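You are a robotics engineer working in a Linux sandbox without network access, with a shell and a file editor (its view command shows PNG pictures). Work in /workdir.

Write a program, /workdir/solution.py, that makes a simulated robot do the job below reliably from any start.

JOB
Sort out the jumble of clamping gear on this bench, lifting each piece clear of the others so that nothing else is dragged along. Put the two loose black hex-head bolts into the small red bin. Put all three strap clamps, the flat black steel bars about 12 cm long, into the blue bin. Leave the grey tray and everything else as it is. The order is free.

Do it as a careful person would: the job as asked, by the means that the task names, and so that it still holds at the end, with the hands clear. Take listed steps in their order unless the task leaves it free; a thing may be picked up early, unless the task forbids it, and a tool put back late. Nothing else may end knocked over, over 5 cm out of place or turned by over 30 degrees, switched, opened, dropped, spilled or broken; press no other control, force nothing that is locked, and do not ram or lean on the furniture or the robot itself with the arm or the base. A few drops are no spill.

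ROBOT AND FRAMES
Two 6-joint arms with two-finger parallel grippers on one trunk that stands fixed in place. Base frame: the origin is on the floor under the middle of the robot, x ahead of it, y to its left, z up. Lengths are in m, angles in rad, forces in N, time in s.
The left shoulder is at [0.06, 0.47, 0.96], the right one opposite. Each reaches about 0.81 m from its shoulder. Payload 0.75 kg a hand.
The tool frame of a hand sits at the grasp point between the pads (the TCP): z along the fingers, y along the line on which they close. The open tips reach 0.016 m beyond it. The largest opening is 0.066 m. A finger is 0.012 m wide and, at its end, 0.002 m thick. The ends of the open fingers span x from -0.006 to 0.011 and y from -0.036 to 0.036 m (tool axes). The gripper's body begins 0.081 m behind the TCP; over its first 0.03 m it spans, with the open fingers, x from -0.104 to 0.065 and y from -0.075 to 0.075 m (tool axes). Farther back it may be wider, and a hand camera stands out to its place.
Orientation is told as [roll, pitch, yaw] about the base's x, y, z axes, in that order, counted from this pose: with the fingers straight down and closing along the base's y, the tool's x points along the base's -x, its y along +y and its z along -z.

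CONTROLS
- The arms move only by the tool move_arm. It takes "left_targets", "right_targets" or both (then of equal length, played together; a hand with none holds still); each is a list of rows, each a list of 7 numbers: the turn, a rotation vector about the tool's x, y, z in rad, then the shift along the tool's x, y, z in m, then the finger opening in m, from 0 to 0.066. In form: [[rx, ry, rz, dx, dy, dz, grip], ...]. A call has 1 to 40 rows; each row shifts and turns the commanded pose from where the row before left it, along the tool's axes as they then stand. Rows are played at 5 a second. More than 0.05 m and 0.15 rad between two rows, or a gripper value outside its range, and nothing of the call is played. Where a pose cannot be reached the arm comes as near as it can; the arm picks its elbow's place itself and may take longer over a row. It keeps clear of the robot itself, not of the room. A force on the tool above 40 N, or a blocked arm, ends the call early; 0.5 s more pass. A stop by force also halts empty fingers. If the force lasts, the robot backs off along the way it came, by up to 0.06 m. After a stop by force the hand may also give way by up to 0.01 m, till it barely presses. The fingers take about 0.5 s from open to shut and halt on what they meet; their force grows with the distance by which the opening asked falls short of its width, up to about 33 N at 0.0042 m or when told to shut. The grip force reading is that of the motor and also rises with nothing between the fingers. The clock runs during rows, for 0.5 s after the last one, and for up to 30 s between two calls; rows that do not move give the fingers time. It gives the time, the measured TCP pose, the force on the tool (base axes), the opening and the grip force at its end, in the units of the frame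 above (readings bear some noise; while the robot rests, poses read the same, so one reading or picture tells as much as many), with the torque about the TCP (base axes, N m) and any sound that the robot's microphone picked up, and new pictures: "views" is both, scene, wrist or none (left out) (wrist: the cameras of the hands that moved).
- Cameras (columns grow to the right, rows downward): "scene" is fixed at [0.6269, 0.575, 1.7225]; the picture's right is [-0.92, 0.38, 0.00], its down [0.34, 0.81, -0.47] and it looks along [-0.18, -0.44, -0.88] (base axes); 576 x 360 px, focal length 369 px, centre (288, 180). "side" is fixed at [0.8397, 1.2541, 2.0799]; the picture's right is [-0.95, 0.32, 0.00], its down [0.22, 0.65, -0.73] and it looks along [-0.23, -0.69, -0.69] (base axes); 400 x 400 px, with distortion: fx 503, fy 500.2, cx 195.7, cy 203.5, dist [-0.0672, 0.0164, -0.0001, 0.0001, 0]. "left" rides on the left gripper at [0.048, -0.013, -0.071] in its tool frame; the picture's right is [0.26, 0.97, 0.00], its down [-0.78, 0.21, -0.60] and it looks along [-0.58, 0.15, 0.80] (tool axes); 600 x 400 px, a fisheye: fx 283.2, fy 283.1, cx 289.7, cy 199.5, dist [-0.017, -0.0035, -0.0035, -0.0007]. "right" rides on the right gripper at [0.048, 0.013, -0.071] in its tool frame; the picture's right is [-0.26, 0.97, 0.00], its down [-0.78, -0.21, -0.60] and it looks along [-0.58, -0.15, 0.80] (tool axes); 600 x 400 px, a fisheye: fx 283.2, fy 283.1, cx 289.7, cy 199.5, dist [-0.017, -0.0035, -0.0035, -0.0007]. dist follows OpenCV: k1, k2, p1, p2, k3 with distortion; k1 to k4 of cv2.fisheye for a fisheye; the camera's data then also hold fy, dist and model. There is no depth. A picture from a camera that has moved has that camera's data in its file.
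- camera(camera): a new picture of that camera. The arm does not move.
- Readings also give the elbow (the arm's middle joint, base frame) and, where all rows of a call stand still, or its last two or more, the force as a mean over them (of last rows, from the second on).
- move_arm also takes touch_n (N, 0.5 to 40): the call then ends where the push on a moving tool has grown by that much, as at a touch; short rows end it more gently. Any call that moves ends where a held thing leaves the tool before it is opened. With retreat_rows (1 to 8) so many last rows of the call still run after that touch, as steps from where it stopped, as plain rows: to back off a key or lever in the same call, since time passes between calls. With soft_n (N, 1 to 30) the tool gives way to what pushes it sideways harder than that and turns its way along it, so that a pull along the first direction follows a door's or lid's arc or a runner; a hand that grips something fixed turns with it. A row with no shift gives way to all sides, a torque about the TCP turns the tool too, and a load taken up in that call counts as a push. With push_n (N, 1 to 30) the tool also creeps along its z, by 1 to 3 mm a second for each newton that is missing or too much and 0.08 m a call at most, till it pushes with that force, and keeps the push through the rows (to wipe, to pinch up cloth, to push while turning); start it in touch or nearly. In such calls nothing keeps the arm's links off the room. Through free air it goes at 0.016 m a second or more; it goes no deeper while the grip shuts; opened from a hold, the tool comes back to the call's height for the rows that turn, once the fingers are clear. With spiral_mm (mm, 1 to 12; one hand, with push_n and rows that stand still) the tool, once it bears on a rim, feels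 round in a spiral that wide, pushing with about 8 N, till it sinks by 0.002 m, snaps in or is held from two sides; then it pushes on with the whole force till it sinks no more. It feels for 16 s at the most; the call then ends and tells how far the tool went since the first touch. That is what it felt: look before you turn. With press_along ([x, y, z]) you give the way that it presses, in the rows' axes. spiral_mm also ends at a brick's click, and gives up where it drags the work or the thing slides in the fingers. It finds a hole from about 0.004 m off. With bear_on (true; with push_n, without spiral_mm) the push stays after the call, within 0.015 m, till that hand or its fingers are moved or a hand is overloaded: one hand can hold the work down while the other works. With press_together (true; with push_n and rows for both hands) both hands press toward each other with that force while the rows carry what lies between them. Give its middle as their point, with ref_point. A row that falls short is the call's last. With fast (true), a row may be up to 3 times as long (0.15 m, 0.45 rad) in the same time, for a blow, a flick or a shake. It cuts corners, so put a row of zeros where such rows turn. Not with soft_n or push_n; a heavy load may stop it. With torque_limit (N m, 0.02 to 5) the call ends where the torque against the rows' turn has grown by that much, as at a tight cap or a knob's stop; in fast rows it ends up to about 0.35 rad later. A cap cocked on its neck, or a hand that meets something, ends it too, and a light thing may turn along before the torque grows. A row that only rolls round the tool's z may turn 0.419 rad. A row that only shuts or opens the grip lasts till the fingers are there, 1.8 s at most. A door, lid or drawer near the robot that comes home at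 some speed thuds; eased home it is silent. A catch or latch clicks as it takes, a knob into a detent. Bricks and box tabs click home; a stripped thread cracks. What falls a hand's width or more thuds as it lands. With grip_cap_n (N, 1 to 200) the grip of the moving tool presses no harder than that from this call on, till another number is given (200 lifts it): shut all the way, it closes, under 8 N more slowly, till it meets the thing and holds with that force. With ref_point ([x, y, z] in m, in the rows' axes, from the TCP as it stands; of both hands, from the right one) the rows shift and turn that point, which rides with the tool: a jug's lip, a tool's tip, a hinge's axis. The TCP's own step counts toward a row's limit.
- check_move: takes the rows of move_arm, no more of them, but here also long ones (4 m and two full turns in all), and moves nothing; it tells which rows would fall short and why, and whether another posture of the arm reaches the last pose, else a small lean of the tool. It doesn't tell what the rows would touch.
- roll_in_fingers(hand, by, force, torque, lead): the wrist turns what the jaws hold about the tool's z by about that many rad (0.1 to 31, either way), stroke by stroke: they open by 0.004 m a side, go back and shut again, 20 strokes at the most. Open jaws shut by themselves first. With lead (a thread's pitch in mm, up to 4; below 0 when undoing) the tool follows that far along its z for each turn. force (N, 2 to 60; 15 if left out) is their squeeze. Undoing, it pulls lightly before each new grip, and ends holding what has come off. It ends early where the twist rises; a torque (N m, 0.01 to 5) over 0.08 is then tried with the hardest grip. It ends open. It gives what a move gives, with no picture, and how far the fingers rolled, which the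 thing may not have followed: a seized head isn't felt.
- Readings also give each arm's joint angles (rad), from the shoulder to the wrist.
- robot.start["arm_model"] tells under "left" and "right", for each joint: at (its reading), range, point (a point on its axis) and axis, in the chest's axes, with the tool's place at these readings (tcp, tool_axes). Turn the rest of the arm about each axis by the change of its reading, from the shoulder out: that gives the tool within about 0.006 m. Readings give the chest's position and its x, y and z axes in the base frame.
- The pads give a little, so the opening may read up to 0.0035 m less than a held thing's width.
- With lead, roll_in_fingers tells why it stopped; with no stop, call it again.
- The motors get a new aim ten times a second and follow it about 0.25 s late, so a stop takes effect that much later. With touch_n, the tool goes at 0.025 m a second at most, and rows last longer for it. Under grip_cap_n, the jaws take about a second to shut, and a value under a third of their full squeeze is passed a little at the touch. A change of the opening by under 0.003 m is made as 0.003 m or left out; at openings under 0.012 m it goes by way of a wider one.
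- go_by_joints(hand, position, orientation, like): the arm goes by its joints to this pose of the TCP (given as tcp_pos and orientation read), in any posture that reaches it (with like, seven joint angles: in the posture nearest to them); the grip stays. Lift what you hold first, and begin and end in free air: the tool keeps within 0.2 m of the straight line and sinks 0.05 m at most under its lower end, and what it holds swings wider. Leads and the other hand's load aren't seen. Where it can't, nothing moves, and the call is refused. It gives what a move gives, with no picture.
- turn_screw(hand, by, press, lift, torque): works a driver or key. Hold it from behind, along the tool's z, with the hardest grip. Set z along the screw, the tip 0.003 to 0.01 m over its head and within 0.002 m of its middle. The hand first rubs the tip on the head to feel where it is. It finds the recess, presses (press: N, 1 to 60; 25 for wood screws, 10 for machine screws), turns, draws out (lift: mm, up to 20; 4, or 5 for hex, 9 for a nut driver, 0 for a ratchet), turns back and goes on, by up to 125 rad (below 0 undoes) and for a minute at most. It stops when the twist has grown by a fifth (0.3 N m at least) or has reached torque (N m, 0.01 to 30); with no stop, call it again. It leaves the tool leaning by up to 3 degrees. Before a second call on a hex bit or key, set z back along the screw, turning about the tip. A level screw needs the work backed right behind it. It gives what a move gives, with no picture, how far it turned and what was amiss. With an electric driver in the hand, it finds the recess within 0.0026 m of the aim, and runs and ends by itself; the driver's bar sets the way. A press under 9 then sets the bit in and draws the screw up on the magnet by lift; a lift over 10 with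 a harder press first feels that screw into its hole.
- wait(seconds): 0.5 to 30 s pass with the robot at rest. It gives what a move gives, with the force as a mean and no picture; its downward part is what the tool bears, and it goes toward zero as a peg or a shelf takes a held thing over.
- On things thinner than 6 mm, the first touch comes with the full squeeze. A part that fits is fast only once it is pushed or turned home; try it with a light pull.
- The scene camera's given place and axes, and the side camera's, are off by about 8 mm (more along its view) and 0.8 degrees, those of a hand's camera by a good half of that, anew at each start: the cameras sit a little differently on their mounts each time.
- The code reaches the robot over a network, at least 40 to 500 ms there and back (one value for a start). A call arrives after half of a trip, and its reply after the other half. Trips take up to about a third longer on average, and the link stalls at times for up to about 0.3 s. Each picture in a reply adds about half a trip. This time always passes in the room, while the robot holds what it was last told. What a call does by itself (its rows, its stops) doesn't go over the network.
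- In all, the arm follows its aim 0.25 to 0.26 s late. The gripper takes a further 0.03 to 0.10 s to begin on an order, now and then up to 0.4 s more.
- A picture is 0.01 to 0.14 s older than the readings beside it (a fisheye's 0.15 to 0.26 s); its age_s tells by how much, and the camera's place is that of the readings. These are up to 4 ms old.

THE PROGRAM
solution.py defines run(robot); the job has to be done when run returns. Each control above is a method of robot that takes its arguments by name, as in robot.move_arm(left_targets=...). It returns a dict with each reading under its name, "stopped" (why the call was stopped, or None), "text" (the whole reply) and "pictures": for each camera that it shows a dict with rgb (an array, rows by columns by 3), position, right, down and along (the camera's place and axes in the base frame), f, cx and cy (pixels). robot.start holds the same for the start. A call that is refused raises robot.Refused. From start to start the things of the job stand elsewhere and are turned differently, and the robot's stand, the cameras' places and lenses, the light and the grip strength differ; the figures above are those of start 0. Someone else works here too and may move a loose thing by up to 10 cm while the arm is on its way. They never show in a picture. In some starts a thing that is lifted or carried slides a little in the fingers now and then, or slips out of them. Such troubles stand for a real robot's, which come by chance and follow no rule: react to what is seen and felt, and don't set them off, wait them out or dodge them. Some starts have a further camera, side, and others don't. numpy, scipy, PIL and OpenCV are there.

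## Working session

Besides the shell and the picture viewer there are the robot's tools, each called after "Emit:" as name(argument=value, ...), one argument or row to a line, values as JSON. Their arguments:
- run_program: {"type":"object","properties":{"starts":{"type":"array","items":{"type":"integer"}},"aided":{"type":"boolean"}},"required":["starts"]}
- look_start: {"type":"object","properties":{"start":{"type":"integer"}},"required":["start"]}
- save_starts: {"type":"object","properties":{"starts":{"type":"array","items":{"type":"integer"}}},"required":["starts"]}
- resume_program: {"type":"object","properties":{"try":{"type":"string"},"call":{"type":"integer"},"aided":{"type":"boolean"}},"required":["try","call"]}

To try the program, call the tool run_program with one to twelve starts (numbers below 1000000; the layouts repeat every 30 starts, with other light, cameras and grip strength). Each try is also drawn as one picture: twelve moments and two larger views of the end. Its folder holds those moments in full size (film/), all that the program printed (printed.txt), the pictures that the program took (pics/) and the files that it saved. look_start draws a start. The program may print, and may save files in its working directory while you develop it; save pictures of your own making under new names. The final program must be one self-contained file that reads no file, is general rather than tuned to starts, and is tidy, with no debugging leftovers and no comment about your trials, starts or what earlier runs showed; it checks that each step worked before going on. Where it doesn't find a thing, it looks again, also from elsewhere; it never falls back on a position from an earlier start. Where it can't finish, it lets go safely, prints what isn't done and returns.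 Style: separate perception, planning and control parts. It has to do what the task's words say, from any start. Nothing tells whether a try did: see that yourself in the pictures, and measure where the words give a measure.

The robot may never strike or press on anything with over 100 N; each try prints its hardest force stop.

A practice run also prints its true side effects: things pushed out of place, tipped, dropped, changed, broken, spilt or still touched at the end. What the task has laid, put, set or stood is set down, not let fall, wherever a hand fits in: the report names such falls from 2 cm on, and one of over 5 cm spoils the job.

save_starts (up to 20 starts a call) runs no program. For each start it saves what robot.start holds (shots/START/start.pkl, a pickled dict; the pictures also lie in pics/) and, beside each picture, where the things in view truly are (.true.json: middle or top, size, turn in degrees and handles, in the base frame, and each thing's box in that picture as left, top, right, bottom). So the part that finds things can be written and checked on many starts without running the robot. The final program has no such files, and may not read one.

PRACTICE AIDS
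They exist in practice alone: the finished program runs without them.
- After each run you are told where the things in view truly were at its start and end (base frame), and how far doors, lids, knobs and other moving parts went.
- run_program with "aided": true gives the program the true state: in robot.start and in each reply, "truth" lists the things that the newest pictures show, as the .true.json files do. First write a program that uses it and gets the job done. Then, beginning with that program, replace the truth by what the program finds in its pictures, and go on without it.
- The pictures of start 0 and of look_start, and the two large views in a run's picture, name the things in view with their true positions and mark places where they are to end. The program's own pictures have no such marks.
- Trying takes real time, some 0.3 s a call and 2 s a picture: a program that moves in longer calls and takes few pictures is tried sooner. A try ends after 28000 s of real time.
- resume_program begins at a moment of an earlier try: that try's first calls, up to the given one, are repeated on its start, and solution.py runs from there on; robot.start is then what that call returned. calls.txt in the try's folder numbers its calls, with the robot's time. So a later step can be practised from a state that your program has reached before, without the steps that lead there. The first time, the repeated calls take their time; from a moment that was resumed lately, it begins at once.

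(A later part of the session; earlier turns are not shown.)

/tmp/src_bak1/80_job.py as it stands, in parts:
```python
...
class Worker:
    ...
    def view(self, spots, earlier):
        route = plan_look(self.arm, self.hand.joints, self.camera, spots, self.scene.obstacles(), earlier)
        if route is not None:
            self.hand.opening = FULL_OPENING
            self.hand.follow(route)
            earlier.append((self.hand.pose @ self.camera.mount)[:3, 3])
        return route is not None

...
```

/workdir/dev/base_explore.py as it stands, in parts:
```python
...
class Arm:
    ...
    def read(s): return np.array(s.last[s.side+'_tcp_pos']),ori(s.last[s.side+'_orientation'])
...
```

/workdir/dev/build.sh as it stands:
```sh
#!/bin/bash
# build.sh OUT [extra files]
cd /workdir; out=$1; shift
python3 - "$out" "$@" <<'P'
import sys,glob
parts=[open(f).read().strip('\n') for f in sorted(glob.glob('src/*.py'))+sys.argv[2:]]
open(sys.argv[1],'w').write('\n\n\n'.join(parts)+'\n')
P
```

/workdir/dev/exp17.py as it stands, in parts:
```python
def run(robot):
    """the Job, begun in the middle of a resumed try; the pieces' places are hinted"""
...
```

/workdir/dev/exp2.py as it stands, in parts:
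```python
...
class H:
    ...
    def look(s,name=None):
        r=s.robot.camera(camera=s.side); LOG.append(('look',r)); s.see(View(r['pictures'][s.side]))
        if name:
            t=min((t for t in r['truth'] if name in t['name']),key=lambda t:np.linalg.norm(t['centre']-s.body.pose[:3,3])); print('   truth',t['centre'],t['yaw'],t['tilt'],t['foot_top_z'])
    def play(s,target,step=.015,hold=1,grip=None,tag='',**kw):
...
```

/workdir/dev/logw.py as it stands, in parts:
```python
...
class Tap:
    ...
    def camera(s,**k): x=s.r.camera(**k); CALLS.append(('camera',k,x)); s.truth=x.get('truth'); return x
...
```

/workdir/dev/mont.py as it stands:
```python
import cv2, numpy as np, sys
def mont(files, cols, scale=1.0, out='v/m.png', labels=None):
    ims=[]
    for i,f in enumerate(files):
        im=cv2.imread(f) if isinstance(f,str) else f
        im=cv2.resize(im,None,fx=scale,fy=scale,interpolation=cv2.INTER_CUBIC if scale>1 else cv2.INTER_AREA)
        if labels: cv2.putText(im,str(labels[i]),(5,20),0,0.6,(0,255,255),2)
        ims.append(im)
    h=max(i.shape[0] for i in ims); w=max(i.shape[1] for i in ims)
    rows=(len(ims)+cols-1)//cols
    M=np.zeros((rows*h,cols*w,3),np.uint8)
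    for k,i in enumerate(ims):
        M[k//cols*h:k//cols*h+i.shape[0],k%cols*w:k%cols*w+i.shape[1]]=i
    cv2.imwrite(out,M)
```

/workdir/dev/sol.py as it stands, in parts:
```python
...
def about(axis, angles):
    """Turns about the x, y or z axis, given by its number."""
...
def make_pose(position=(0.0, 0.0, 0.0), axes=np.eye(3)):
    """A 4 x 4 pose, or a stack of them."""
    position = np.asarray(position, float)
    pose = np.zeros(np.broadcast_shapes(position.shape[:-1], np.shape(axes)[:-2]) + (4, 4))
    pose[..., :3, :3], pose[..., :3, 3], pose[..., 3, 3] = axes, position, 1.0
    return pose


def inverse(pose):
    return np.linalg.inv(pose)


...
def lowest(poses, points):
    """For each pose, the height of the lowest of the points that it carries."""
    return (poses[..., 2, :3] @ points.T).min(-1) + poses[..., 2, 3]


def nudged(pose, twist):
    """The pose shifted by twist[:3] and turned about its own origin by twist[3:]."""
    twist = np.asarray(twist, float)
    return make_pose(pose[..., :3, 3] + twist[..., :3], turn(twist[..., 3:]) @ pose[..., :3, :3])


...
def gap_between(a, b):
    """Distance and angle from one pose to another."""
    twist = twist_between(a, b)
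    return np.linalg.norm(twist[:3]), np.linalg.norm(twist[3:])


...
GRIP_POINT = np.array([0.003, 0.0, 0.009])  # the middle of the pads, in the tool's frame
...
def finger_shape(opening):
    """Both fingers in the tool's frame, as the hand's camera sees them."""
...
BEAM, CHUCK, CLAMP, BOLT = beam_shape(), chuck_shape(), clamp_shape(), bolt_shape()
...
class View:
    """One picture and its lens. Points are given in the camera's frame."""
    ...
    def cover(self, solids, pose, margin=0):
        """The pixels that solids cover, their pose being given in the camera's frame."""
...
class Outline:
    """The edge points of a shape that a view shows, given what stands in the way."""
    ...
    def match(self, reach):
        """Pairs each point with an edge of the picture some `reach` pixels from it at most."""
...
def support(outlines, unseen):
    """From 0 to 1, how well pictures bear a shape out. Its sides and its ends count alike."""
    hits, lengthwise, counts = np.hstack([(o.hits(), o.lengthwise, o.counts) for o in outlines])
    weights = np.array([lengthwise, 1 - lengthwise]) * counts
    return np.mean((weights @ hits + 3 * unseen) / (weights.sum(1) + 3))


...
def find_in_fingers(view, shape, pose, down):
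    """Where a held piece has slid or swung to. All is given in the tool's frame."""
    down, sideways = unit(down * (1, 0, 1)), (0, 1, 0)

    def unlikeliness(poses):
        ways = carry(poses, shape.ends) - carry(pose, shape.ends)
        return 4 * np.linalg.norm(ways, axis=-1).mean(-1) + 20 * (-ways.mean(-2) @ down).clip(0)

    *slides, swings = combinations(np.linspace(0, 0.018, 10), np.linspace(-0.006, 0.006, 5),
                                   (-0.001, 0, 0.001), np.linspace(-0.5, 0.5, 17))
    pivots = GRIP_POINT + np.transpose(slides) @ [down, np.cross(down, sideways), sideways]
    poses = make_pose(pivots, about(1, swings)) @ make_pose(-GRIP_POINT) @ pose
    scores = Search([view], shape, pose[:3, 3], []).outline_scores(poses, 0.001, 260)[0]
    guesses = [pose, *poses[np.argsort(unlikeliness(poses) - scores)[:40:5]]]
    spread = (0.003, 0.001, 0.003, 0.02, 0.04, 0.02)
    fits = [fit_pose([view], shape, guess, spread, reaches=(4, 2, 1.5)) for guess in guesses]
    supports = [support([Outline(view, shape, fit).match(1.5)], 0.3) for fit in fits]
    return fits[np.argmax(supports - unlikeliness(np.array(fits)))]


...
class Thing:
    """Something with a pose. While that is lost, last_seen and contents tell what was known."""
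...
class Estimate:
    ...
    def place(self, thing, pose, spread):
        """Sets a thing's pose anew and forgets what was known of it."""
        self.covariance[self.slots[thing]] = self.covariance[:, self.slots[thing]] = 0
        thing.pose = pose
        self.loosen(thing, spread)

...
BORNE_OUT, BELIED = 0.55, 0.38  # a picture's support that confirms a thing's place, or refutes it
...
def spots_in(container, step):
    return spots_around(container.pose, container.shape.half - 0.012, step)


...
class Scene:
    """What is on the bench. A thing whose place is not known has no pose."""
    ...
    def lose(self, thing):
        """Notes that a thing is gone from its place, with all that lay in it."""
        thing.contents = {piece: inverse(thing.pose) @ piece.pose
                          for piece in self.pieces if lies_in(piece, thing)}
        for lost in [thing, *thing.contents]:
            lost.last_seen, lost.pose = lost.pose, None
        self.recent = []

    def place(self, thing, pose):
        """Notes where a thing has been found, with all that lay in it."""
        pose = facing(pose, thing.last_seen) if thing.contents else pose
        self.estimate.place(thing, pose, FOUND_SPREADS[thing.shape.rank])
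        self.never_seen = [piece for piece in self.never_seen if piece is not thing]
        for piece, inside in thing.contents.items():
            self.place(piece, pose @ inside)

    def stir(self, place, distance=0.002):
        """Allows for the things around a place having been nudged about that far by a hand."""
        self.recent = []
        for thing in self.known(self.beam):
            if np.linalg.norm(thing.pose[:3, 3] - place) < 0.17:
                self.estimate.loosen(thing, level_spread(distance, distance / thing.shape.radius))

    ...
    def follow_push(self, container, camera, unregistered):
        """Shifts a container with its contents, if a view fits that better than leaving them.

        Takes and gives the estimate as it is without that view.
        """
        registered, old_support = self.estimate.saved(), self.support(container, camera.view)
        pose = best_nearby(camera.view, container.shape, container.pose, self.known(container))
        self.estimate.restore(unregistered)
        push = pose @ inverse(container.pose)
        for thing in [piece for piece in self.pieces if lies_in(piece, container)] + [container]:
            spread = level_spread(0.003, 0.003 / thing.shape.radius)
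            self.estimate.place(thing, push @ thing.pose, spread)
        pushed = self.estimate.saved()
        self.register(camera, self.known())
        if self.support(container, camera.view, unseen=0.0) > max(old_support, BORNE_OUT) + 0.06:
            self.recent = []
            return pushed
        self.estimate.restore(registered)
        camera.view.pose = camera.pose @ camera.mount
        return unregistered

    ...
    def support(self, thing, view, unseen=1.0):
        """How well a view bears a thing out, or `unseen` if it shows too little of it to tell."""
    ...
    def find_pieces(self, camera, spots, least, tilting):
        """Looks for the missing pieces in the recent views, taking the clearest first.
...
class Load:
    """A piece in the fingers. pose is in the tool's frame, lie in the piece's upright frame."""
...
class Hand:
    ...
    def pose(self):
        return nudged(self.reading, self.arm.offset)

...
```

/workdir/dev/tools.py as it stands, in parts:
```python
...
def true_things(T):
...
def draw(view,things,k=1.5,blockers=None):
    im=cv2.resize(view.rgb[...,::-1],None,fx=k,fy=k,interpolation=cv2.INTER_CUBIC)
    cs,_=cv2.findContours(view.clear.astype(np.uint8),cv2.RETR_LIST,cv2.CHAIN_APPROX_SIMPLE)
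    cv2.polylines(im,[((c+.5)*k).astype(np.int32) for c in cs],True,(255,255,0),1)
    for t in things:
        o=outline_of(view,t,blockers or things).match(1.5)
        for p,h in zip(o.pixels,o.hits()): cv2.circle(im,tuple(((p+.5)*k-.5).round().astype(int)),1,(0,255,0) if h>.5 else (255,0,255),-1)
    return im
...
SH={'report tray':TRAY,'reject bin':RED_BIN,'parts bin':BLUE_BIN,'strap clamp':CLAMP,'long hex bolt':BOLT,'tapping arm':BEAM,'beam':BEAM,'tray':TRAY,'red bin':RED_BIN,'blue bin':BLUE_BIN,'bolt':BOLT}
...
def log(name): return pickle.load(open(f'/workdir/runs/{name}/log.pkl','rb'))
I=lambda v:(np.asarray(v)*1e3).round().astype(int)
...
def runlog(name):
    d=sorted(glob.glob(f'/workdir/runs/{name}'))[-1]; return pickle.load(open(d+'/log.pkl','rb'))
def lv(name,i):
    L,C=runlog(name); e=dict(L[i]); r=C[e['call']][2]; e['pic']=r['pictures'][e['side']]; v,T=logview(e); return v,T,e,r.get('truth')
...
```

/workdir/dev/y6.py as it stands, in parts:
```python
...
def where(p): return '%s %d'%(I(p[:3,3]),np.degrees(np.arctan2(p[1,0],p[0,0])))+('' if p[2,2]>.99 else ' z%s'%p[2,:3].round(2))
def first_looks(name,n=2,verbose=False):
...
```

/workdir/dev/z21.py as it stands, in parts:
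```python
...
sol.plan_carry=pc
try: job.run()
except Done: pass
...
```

```bash
cd /workdir; cp dev/safe_072.py solution.py; export OMP_NUM_THREADS=1; grep -v "^    [lr] c\|^      cand" runs/074_start308/out.txt | cut -c1-190 | sed -n 121,150p; grep -c PUSHED runs/*/out.txt | grep -v ":0" | tr '\n' ' '; grep -h PUSHED runs/0[5-7]*/out.txt; dev/build.sh dev/sol.py; cd dev; cat > w3.py <<'P'
from tools import *
name='074_start308'; L,C=runlog(name); ims=[]
for i in (47,48,49):
    v,T,e,_=lv(name,i); print(i,[(t.name,I(t.pose[:3,3])) for t in T if t.name in('blue bin',)],I(e['pose'][:3,3]))
    ims.append(draw(v,T,1))
v,T,e,_=lv(name,48); v.pose=nudged(e['reading'],e['off'])@e['mount']
T=[Thing(n,SH[n],p) for n,p in zip(['beam','tray','blue bin','red bin']+['strap clamp']*3,e['prior']) if p is not None]
ims.append(draw(v,T,1))
cv2.imwrite('/tmp/m.png',np.vstack([np.hstack(ims[:2]),np.hstack(ims[2:])]))
P
python3 w3.py
```

```text
FACE [695 234 801]
PUSHED blue bin [-24   3] 0.48 -> 0.83
LOSE s0
PLACE s0 [671 232 796] 4
  look 49 c134 [601 234 928] [ -5  -2   2  39 -23 -69] tapp:0.60 blue:0.83 s0:0.66 s1:0.67 2.8s
FACE [701 229 776]
  look 50 c136 [616 276 903] [ -4   1   3  38 -35 -61] blue:0.75 s0:0.62 s1:0.55 2.1s
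FACE [701 229 776]
  look 51 c138 [569 186 941] [ -4  -1   1  30 -27 -74] blue:0.82 s0:0.64 1.7s
PLACE s2 [710 205 796] 177
runs/052_start244/out.txt:3 runs/052_start245/out.txt:1 runs/052_start247/out.txt:1 runs/052_start248/out.txt:1 runs/052_start249/out.txt:2 runs/052_start250/out.txt:3 runs/055_start256/out.txt:2 runs/055_start258/out.txt:4 runs/059_start275/out.txt:3 runs/060_start20/out.txt:1 runs/060_start29/out.txt:1 runs/060_start5/out.txt:4 runs/061_start20/out.txt:2 runs/061_start5/out.txt:3 runs/069_start303/out.txt:3 runs/070_start5/out.txt:2 runs/071_start5/out.txt:2 runs/074_start308/out.txt:2 PUSHED tray [ 0 -2] 0.71 -> 0.79
PUSHED tray [ 0 -1] 0.70 -> 0.82
PUSHED tray [-1 -1] 0.72 -> 0.79
PUSHED red bin [ 1 -1] 0.72 -> 0.82
PUSHED tray [ 4 -1] 0.67 -> 0.74
PUSHED blue bin [-4  1] 0.63 -> 0.84
PUSHED tray [ 0 -3] 0.73 -> 0.83
PUSHED red bin [1 0] 0.75 -> 0.82
PUSHED red bin [-3 -2] 0.60 -> 0.71
PUSHED red bin [-3  1] 0.50 -> 0.63
PUSHED red bin [3 3] 0.55 -> 0.71
PUSHED blue bin [2 0] 0.72 -> 0.80
PUSHED tray [-2 -4] 0.63 -> 0.79
PUSHED tray [1 0] 0.70 -> 0.77
PUSHED tray [-2  1] 0.73 -> 0.84
PUSHED tray [9 0] 0.59 -> 0.66
PUSHED tray [-3  2] 0.74 -> 0.81
PUSHED tray [0 2] 0.68 -> 0.80
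PUSHED blue bin [1 1] 0.73 -> 0.82
PUSHED blue bin [-1  0] 0.72 -> 0.82
PUSHED tray [ 0 -3] 0.66 -> 0.80
PUSHED tray [ 0 -3] 0.70 -> 0.80
PUSHED tray [1 7] 0.66 -> 0.78
PUSHED blue bin [2 2] 0.68 -> 0.82
PUSHED blue bin [-10   0] 0.53 -> 0.70
PUSHED red bin [-3  1] 0.57 -> 0.85
PUSHED tray [ 0 -3] 0.70 -> 0.81
PUSHED tray [0 1] 0.74 -> 0.81
PUSHED tray [-1 -2] 0.70 -> 0.79
PUSHED tray [ 0 -3] 0.76 -> 0.91
PUSHED blue bin [-3 -1] 0.76 -> 0.87
PUSHED tray [ 0 -3] 0.75 -> 0.83
PUSHED blue bin [ 9 11] 0.51 -> 0.82
PUSHED blue bin [-1 -1] 0.64 -> 0.75
PUSHED tray [-5  0] 0.71 -> 0.94
PUSHED red bin [0 2] 0.71 -> 0.77
PUSHED red bin [2 0] 0.73 -> 0.81
PUSHED red bin [-2 -1] 0.72 -> 0.79
PUSHED blue bin [22 -3] 0.67 -> 0.76
PUSHED blue bin [-24   3] 0.48 -> 0.83
47 [('blue bin', array([706, 230, 776]))] [673 272 901]
48 [('blue bin', array([729, 227, 776]))] [674 270 906]
49 [('blue bin', array([704, 229, 776]))] [601 234 928]
```

View /tmp/m.png

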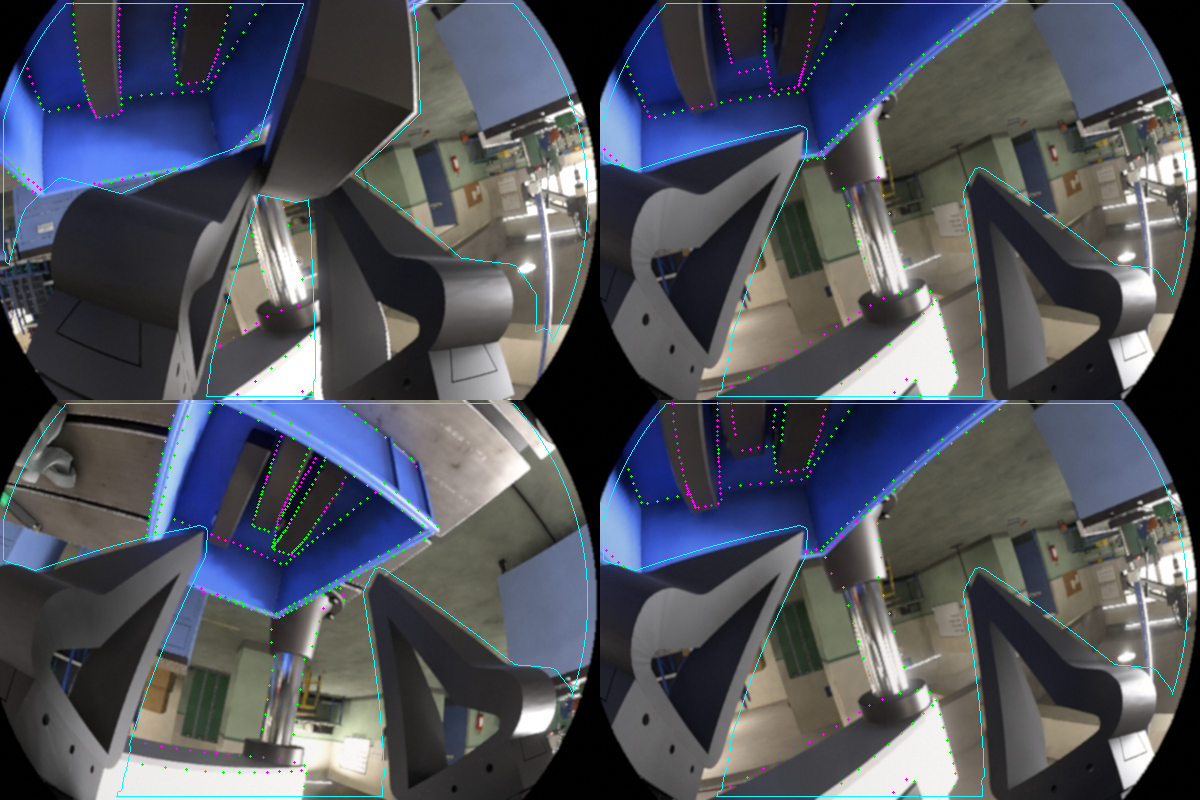

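```bash
cd /workdir/dev; export OMP_NUM_THREADS=1; grep -n "def best_nearby" -A22 ../src/35_search.py; cat > w4.py <<'P'
from y6 import *
import sol
job,w,look,fs=first_looks('072_start308'); sc=job.scene; h=w.hand
sc.find_pieces(w.camera,spots_in(sc.tray,BOLT.step),.5,False)
waist=CLAMP.waist.mean(0)
def held(st,pitch): return make_pose(GRIP_POINT)@make_pose(axes=about(1,pitch))@make_pose(axes=about(0,np.pi))@make_pose(-waist-(st,0,0))
_fp=Scene.follow_push
def fp(s,c,cam,u):
    p=c.pose; a=s.support(c,cam.view); r=_fp(s,c,cam,u)
    if r is not u: print('   PUSHED',c.name,I((c.pose-p)[:2,3]),'%.2f -> %.2f'%(a,s.support(c,cam.view)))
    return r
Scene.follow_push=fp
near=lambda x,y:min((c for c in sc.clamps if c.pose is not None),key=lambda c:np.linalg.norm(c.pose[:2,3]-(x,y)))
def L(n,wd):
    look(n+'_left',wd); print(n,'bin',where(sc.blue_bin.pose),'%.2f'%sc.support(sc.blue_bin,w.camera.view),'offset',I(w.camera.offset),'load',h.load and I((w.camera.pose@h.load.pose)[:3,3]),flush=True)
L('010',.066); L('012',.044)
a=near(.538,-.016); sc.lose(a); a.last_seen=None; h.load=Load(a,held(.015,-.55) if held(.015,-.55)[2,0]<0 else held(.015,.55),None)
for n in ('017','020','022','026'): L(n,.0198)
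h.load=None; sc.stir(np.array([.7,.21,.81])); sc.place(a,make_pose((.708,.209,.7965),about(2,np.radians(175))))
L('037',.066); L('040',.066); L('043',.066); L('045',.044)
b=near(.476,-.017); sc.lose(b); b.last_seen=None; h.load=Load(b,held(0,-.55) if held(0,-.55)[2,0]<0 else held(0,.55),None)
for n in ('050','053','055'): L(n,.0198)
h.load=None
for n in ('066','069'): L(n,.066)
P
timeout 560 python3 w4.py
```

```text
172:def best_nearby(view, shape, pose, others):
173-    """The pose on the same level, some two centimetres from a pose at most, that fits best."""
174-    steps = np.linspace(-0.021, 0.021, 15)
175-    x, y, yaw = combinations(steps, steps, np.linspace(-0.06, 0.06, 5))
176-    poses = shifted(pose @ make_pose(axes=about(2, yaw)), np.c_[x, y, 0 * x])
177-    scores = Search([view], shape, pose[:3, 3], []).outline_scores(poses, 0.002, 260)[0]
178-    fits = [fit_pose([view], shape, guess, level_spread(0.003, 0.02), others, (4, 2.5, 1.5))
179-            for guess in poses[np.argsort(-scores)[:24:3]]]
180-    return max(fits, key=lambda fit: support([Outline(view, shape, fit, others).match(1.5)], 0.3))
181-
182-
183-def fit_along(view, shape, pose, others):
184-    """The best fit of a piece slid a little along itself: the share borne out, and the pose."""
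185-    fits = [fit_pose([view], shape, pose @ make_pose((slide, 0, 0)), level_spread(0.004, 0.06),
186-                     others, (4, 2.5, 1.5)) for slide in np.linspace(-0.008, 0.008, 5)]
187-    shares = [Outline(view, shape, fit, others).match(1.5).hits().mean() for fit in fits]
188-    return max(shares), fits[np.argmax(shares)]
189-
190-
191-def find_in_fingers(view, shape, pose, down):
192-    """Where a held piece has slid or swung to. All is given in the tool's frame."""
193-    down, sideways = unit(down * (1, 0, 1)), (0, 1, 0)
194-
010 bin [706 235 776] -9 1.00 offset [  1   7   3   6 -56 -49] load None
012 bin [706 235 776] -9 1.00 offset [  0   7   2   5 -55 -48] load None
017 bin [706 235 776] -9 1.00 offset [  0   8   2   5 -54 -48] load [542 -23 822]
020 bin [706 235 776] -9 1.00 offset [ -1   8   0  20 -47 -49] load [740  99 943]
022 bin [706 235 776] -9 0.64 offset [ -4   6  -1  40   6 -57] load [708 243 897]
026 bin [706 235 776] -9 0.65 offset [ -4   6   0  43   7 -59] load [709 222 901]
   PUSHED blue bin [ 1 -5] 0.63 -> 0.70
037 bin [708 230 776] -7 0.70 offset [ -4   5   0  42   9 -59] load None
040 bin [706 231 776] -8 0.80 offset [ -1   1   2  28 -17 -60] load None
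043 bin [706 231 776] -8 1.00 offset [  1   6   2   1 -53 -48] load None
045 bin [706 231 776] -8 1.00 offset [  0   6   1  -5 -53 -48] load None
050 bin [706 231 776] -8 1.00 offset [  0   6   1  -7 -51 -49] load [477 -22 834]
053 bin [706 231 776] -8 1.00 offset [ -1   6   3  21 -56 -50] load [722 106 939]
055 bin [706 231 776] -8 0.72 offset [ -3   3  -1  45  -8 -65] load [694 264 909]
066 bin [706 231 776] -8 0.72 offset [ -3   3   0  48   0 -63] load None
   PUSHED blue bin [-3  1] 0.64 -> 0.71
069 bin [704 232 776] -9 0.71 offset [ -4   3   3  42 -23 -55] load None
```

```bash
cd /workdir/dev; export OMP_NUM_THREADS=1; cat > w5.py <<'P'
import sys; sys.argv=['z21.py','072_start308','26']
src=open('z21.py').read().replace("try: job.run()","""FF=sol.find_in_fingers
def ff(v,sh,p,d):
    r=FF(v,sh,p,d); su=lambda q:support([Outline(v,sh,q).match(1.5)],.3)
    print('   track',I(p[:3,3]),p[:3,0].round(2),p[:3,2].round(2),'%.2f ->'%su(p),I(r[:3,3]),r[:3,0].round(2),'%.2f'%su(r),'tool',I(job.active.hand.pose[:3,3])); return r
sol.find_in_fingers=ff
try: job.run()""")
exec(src)
P
timeout 560 python3 w5.py 2>&1 | grep -v carry | cut -c1-200
```

```text
004_left off 2 mm 0.00 
007_left off 0 mm 0.01 
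  take [538 -16 796] 90
010_left off 3 mm 0.00 
012_left off 3 mm 0.01 
017_left off 28 mm 0.01 
   track [-6  0 22] [ 0.85 -0.   -0.52] [-0.52  0.   -0.85] 0.27 -> [-2  1 19] [ 0.91 -0.   -0.42] 0.49 tool [539  -4 833]
020_left off 8 mm 0.17 
   track [-2  1 19] [ 0.91 -0.   -0.42] [-0.42  0.   -0.91] 0.35 -> [ 1  2 20] [ 0.88 -0.   -0.47] 0.63 tool [719 103 940]
022_left off 25 mm 0.15 
   track [ 1  2 20] [ 0.88 -0.   -0.47] [-0.47  0.   -0.88] 0.36 -> [ 8  2 20] [ 0.88 -0.   -0.47] 0.59 tool [688 237 902]
026_left off 30 mm 0.13 
   track [ 8  2 20] [ 0.88 -0.   -0.47] [-0.47 -0.   -0.88] 0.50 -> [12  3 16] [ 0.88 -0.   -0.47] 0.60 tool [686 214 904]
```

```bash
cd /workdir/dev; export OMP_NUM_THREADS=1; cat > w6.py <<'P'
"""held clamp sequences of all logs -> seqs.pkl"""
from tools import *
import os
S=[]
for f in sorted(glob.glob('/workdir/runs/*/log.pkl')):
    name=f.split('/')[-2]
    if int(name[:3])<20 or name[:3] in('070','071'): continue
    try: L,C=pickle.load(open(f,'rb'))
    except Exception as e: print(name,e); continue
    seq=[]
    for e in L+[dict(load=None)]:
        new=e['load'] and 'clamp' in e['load'][0]
        if seq and not(new and np.allclose(e['load0'],seq[-1]['load'])): S.append((name,seq)); seq=[]
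        if new:
            r=C[e['call']][2]; t=r.get('truth'); z=None
            if t:
                A=true_things(t); w=e['pose']@e['load'][1]
                c=[x for x in t if 'strap' in x['name']]
                if c: z=min(c,key=lambda x:np.linalg.norm(np.array(x['centre'])-w[:3,3]))
            seq.append(dict(pic=r['pictures'][e['side']],mount=e['mount'],width=e['width'],pose=e['pose'],load0=e['load0'],load=e['load'][1],truth=z))
pickle.dump(S,open('seqs.pkl','wb')); print(len(S),sum(len(s) for _,s in S),sum(x['truth'] is not None for _,s in S for x in s))
D=np.array([(inverse(s[0]['load0'])@s[-1]['load'])[:3,3] for _,s in S])*1e3
print(np.percentile(D,[0,2,10,50,90,98,100],axis=0).round().T)
for (n,s),d in zip(S,D):
    if abs(d[0])>8 or abs(d[1])>2: print(n,[I((inverse(s[0]['load0'])@x['load'])[:3,3]).tolist() for x in s])
P
timeout 560 python3 w6.py
```

```text
126 399 350
[[ -7.  -5.  -2.   0.   3.   6.  11.]
 [-18.  -2.  -1.   0.   1.   2.   6.]
 [-19. -10.  -4.  -0.   1.   3.   4.]]
021_start113 [[-3, -1, -1], [-3, -1, -2], [1, 0, -7], [1, 0, -7], [-6, 0, -14], [6, -1, -20], [11, -2, -19]]
061_start20 [[-4, 4, -1], [-3, 4, 0], [-2, 6, 1]]
069_start303 [[-1, -18, -1]]
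```

```bash
cd /workdir/dev; export OMP_NUM_THREADS=1; cat > w7.py <<'P'
from tools import *
import sol,inspect
S=[s for n,s in pickle.load(open('seqs.pkl','rb')) if n[:3]!='069'][::2]
src=inspect.getsource(sol.find_in_fingers)
if sys.argv[1]=='new': src=src.replace('np.linspace(0, 0.018, 10)','np.linspace(-0.006, 0.018, 13)').replace('[:40:5]','[:40:5]')
exec(src,sol.__dict__); F=sol.find_in_fingers
def fview(x):
    v=View(x['pic']); v.clear=v.lens_area&~v.cover(finger_shape(x['width']).solids,inverse(x['mount']),4); v.pose=x['mount']; return v
P=[(0,0,0),(0,0,-.006),(.005,0,-.004),(-.005,0,-.004)]; E={p:[] for p in P}; Z={p:[] for p in P}
for s in S:
    s=s[:3]; V=[fview(x) for x in s]
    for p in P:
        pose=s[0]['load0']@make_pose(p)
        for x,v in zip(s,V): pose=F(v,CLAMP,pose,-x['pose'][2,:3])
        E[p].append((inverse(x['load'])@pose)[:3,3]*1e3)
        if x['truth'] is not None and 'foot_top_z' in x['truth']: Z[p].append(1e3*(lowest(x['pose']@pose,CLAMP.corners)-x['truth']['foot_top_z'][0]))
for p in P:
    e=np.array(E[p]); print(sys.argv[1],p,'along',np.percentile(e[:,0],[0,5,50,95,100]).round(),'>7mm: %d'%(abs(e[:,0])>7).sum(),'up',np.percentile(e[:,2],[0,5,50,95,100]).round(),'foot vs truth',np.percentile(Z[p],[0,5,50,95,100]).round(),flush=True)
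P
(timeout 570 python3 w7.py old > /tmp/o.txt 2>&1 &  timeout 570 python3 w7.py new > /tmp/n.txt 2>&1; wait); cat /tmp/o.txt /tmp/n.txt
```

```text
old (0, 0, 0) along [-6. -5.  0.  2.  6.] >7mm: 0 up [-3. -2.  0.  1.  4.] foot vs truth [-11.  -7.   0.   3.   5.]
old (0, 0, -0.006) along [-7. -5. -1.  6. 11.] >7mm: 3 up [-17. -11.  -5.  -0.   4.] foot vs truth [-26. -18.  -7.   1.   2.]
old (0.005, 0, -0.004) along [-12.  -5.   1.   9.  11.] >7mm: 6 up [-10.  -7.  -2.   2.   2.] foot vs truth [-24. -14.  -4.   2.   5.]
old (-0.005, 0, -0.004) along [-18.  -8.  -2.   3.   9.] >7mm: 7 up [-12.  -8.  -2.   1.   6.] foot vs truth [-21. -17.  -3.   1.   5.]
new (0, 0, 0) along [-8. -6. -0.  3.  6.] >7mm: 1 up [-2. -1.  0.  2.  4.] foot vs truth [-9. -6.  0.  5. 12.]
new (0, 0, -0.006) along [-8. -5. -0.  4. 11.] >7mm: 2 up [-10.  -7.  -1.   1.   4.] foot vs truth [-25. -14.  -1.   2.   5.]
new (0.005, 0, -0.004) along [-6. -3.  0.  6. 11.] >7mm: 3 up [-9. -5. -1.  1.  5.] foot vs truth [-18. -10.  -2.   2.   5.]
new (-0.005, 0, -0.004) along [-9. -5. -1.  2.  3.] >7mm: 2 up [-5. -4. -0.  1.  2.] foot vs truth [-13.  -7.  -1.   3.  18.]
```

```bash
cd /workdir; export OMP_NUM_THREADS=1; python3 - <<'P'
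p='src/50_scene.py'
s=open(p).read()
s=s.replace('''        Takes and gives the estimate as it is without that view.
''','''        The longer the shift, the better it has to fit. Takes and gives the estimate as it is
        without that view.
''')
s=s.replace('''        push = pose @ inverse(container.pose)
''','''        push = pose @ inverse(container.pose)
        least = max(old_support, BORNE_OUT) + max(0.06, 8 * gap_between(container.pose, pose)[0])
''')
s=s.replace("unseen=0.0) > max(old_support, BORNE_OUT) + 0.06:","unseen=0.0) > least:")
open(p,'w').write(s)
P
dev/build.sh solution.py; dev/build.sh dev/sol.py; awk 'length>100' solution.py | wc -l; python3 -c "import solution; print('ok')"; diff dev/safe_072.py solution.py; cp solution.py dev/safe_075.py; rm -rf dev/src_075; cp -r src dev/src_075; grep -n "def gap_between" -A6 src/10_geometry.py
```

```text
0
ok
1169c1169,1170
<         Takes and gives the estimate as it is without that view.
---
>         The longer the shift, the better it has to fit. Takes and gives the estimate as it is
>         without that view.
1174a1176
>         least = max(old_support, BORNE_OUT) + max(0.06, 8 * gap_between(container.pose, pose)[0])
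1180c1182
<         if self.support(container, camera.view, unseen=0.0) > max(old_support, BORNE_OUT) + 0.06:
---
>         if self.support(container, camera.view, unseen=0.0) > least:
1846a1849,1853
> def leans(piece):
>     """Whether a piece rests on something, and not flat on the floor."""
>     return piece.pose[2, 3] > settled(piece.shape, piece.pose)[2, 3] + 0.008
> 
> 
1850,1851c1857
<         lies_flat = piece.pose[2, 3] < settled(piece.shape, piece.pose)[2, 3] + 0.008
<         return lies_flat, not piece.shape.heavy
---
>         return not leans(piece), not piece.shape.heavy
1926c1932,1933
<     costs[(depths < FIRM_DEPTH) & (plays[:, 0] == plays[:, 1])] = np.inf
---
>     can_ease_out = (plays[:, 0] != plays[:, 1]) & (not leans(piece))
>     costs[(depths < FIRM_DEPTH) & ~can_ease_out] = np.inf
73:def gap_between(a, b):
74-    """Distance and angle from one pose to another."""
75-    twist = twist_between(a, b)
76-    return np.linalg.norm(twist[:3]), np.linalg.norm(twist[3:])
77-
78-
79-def within(a, b, distance, angle):
```

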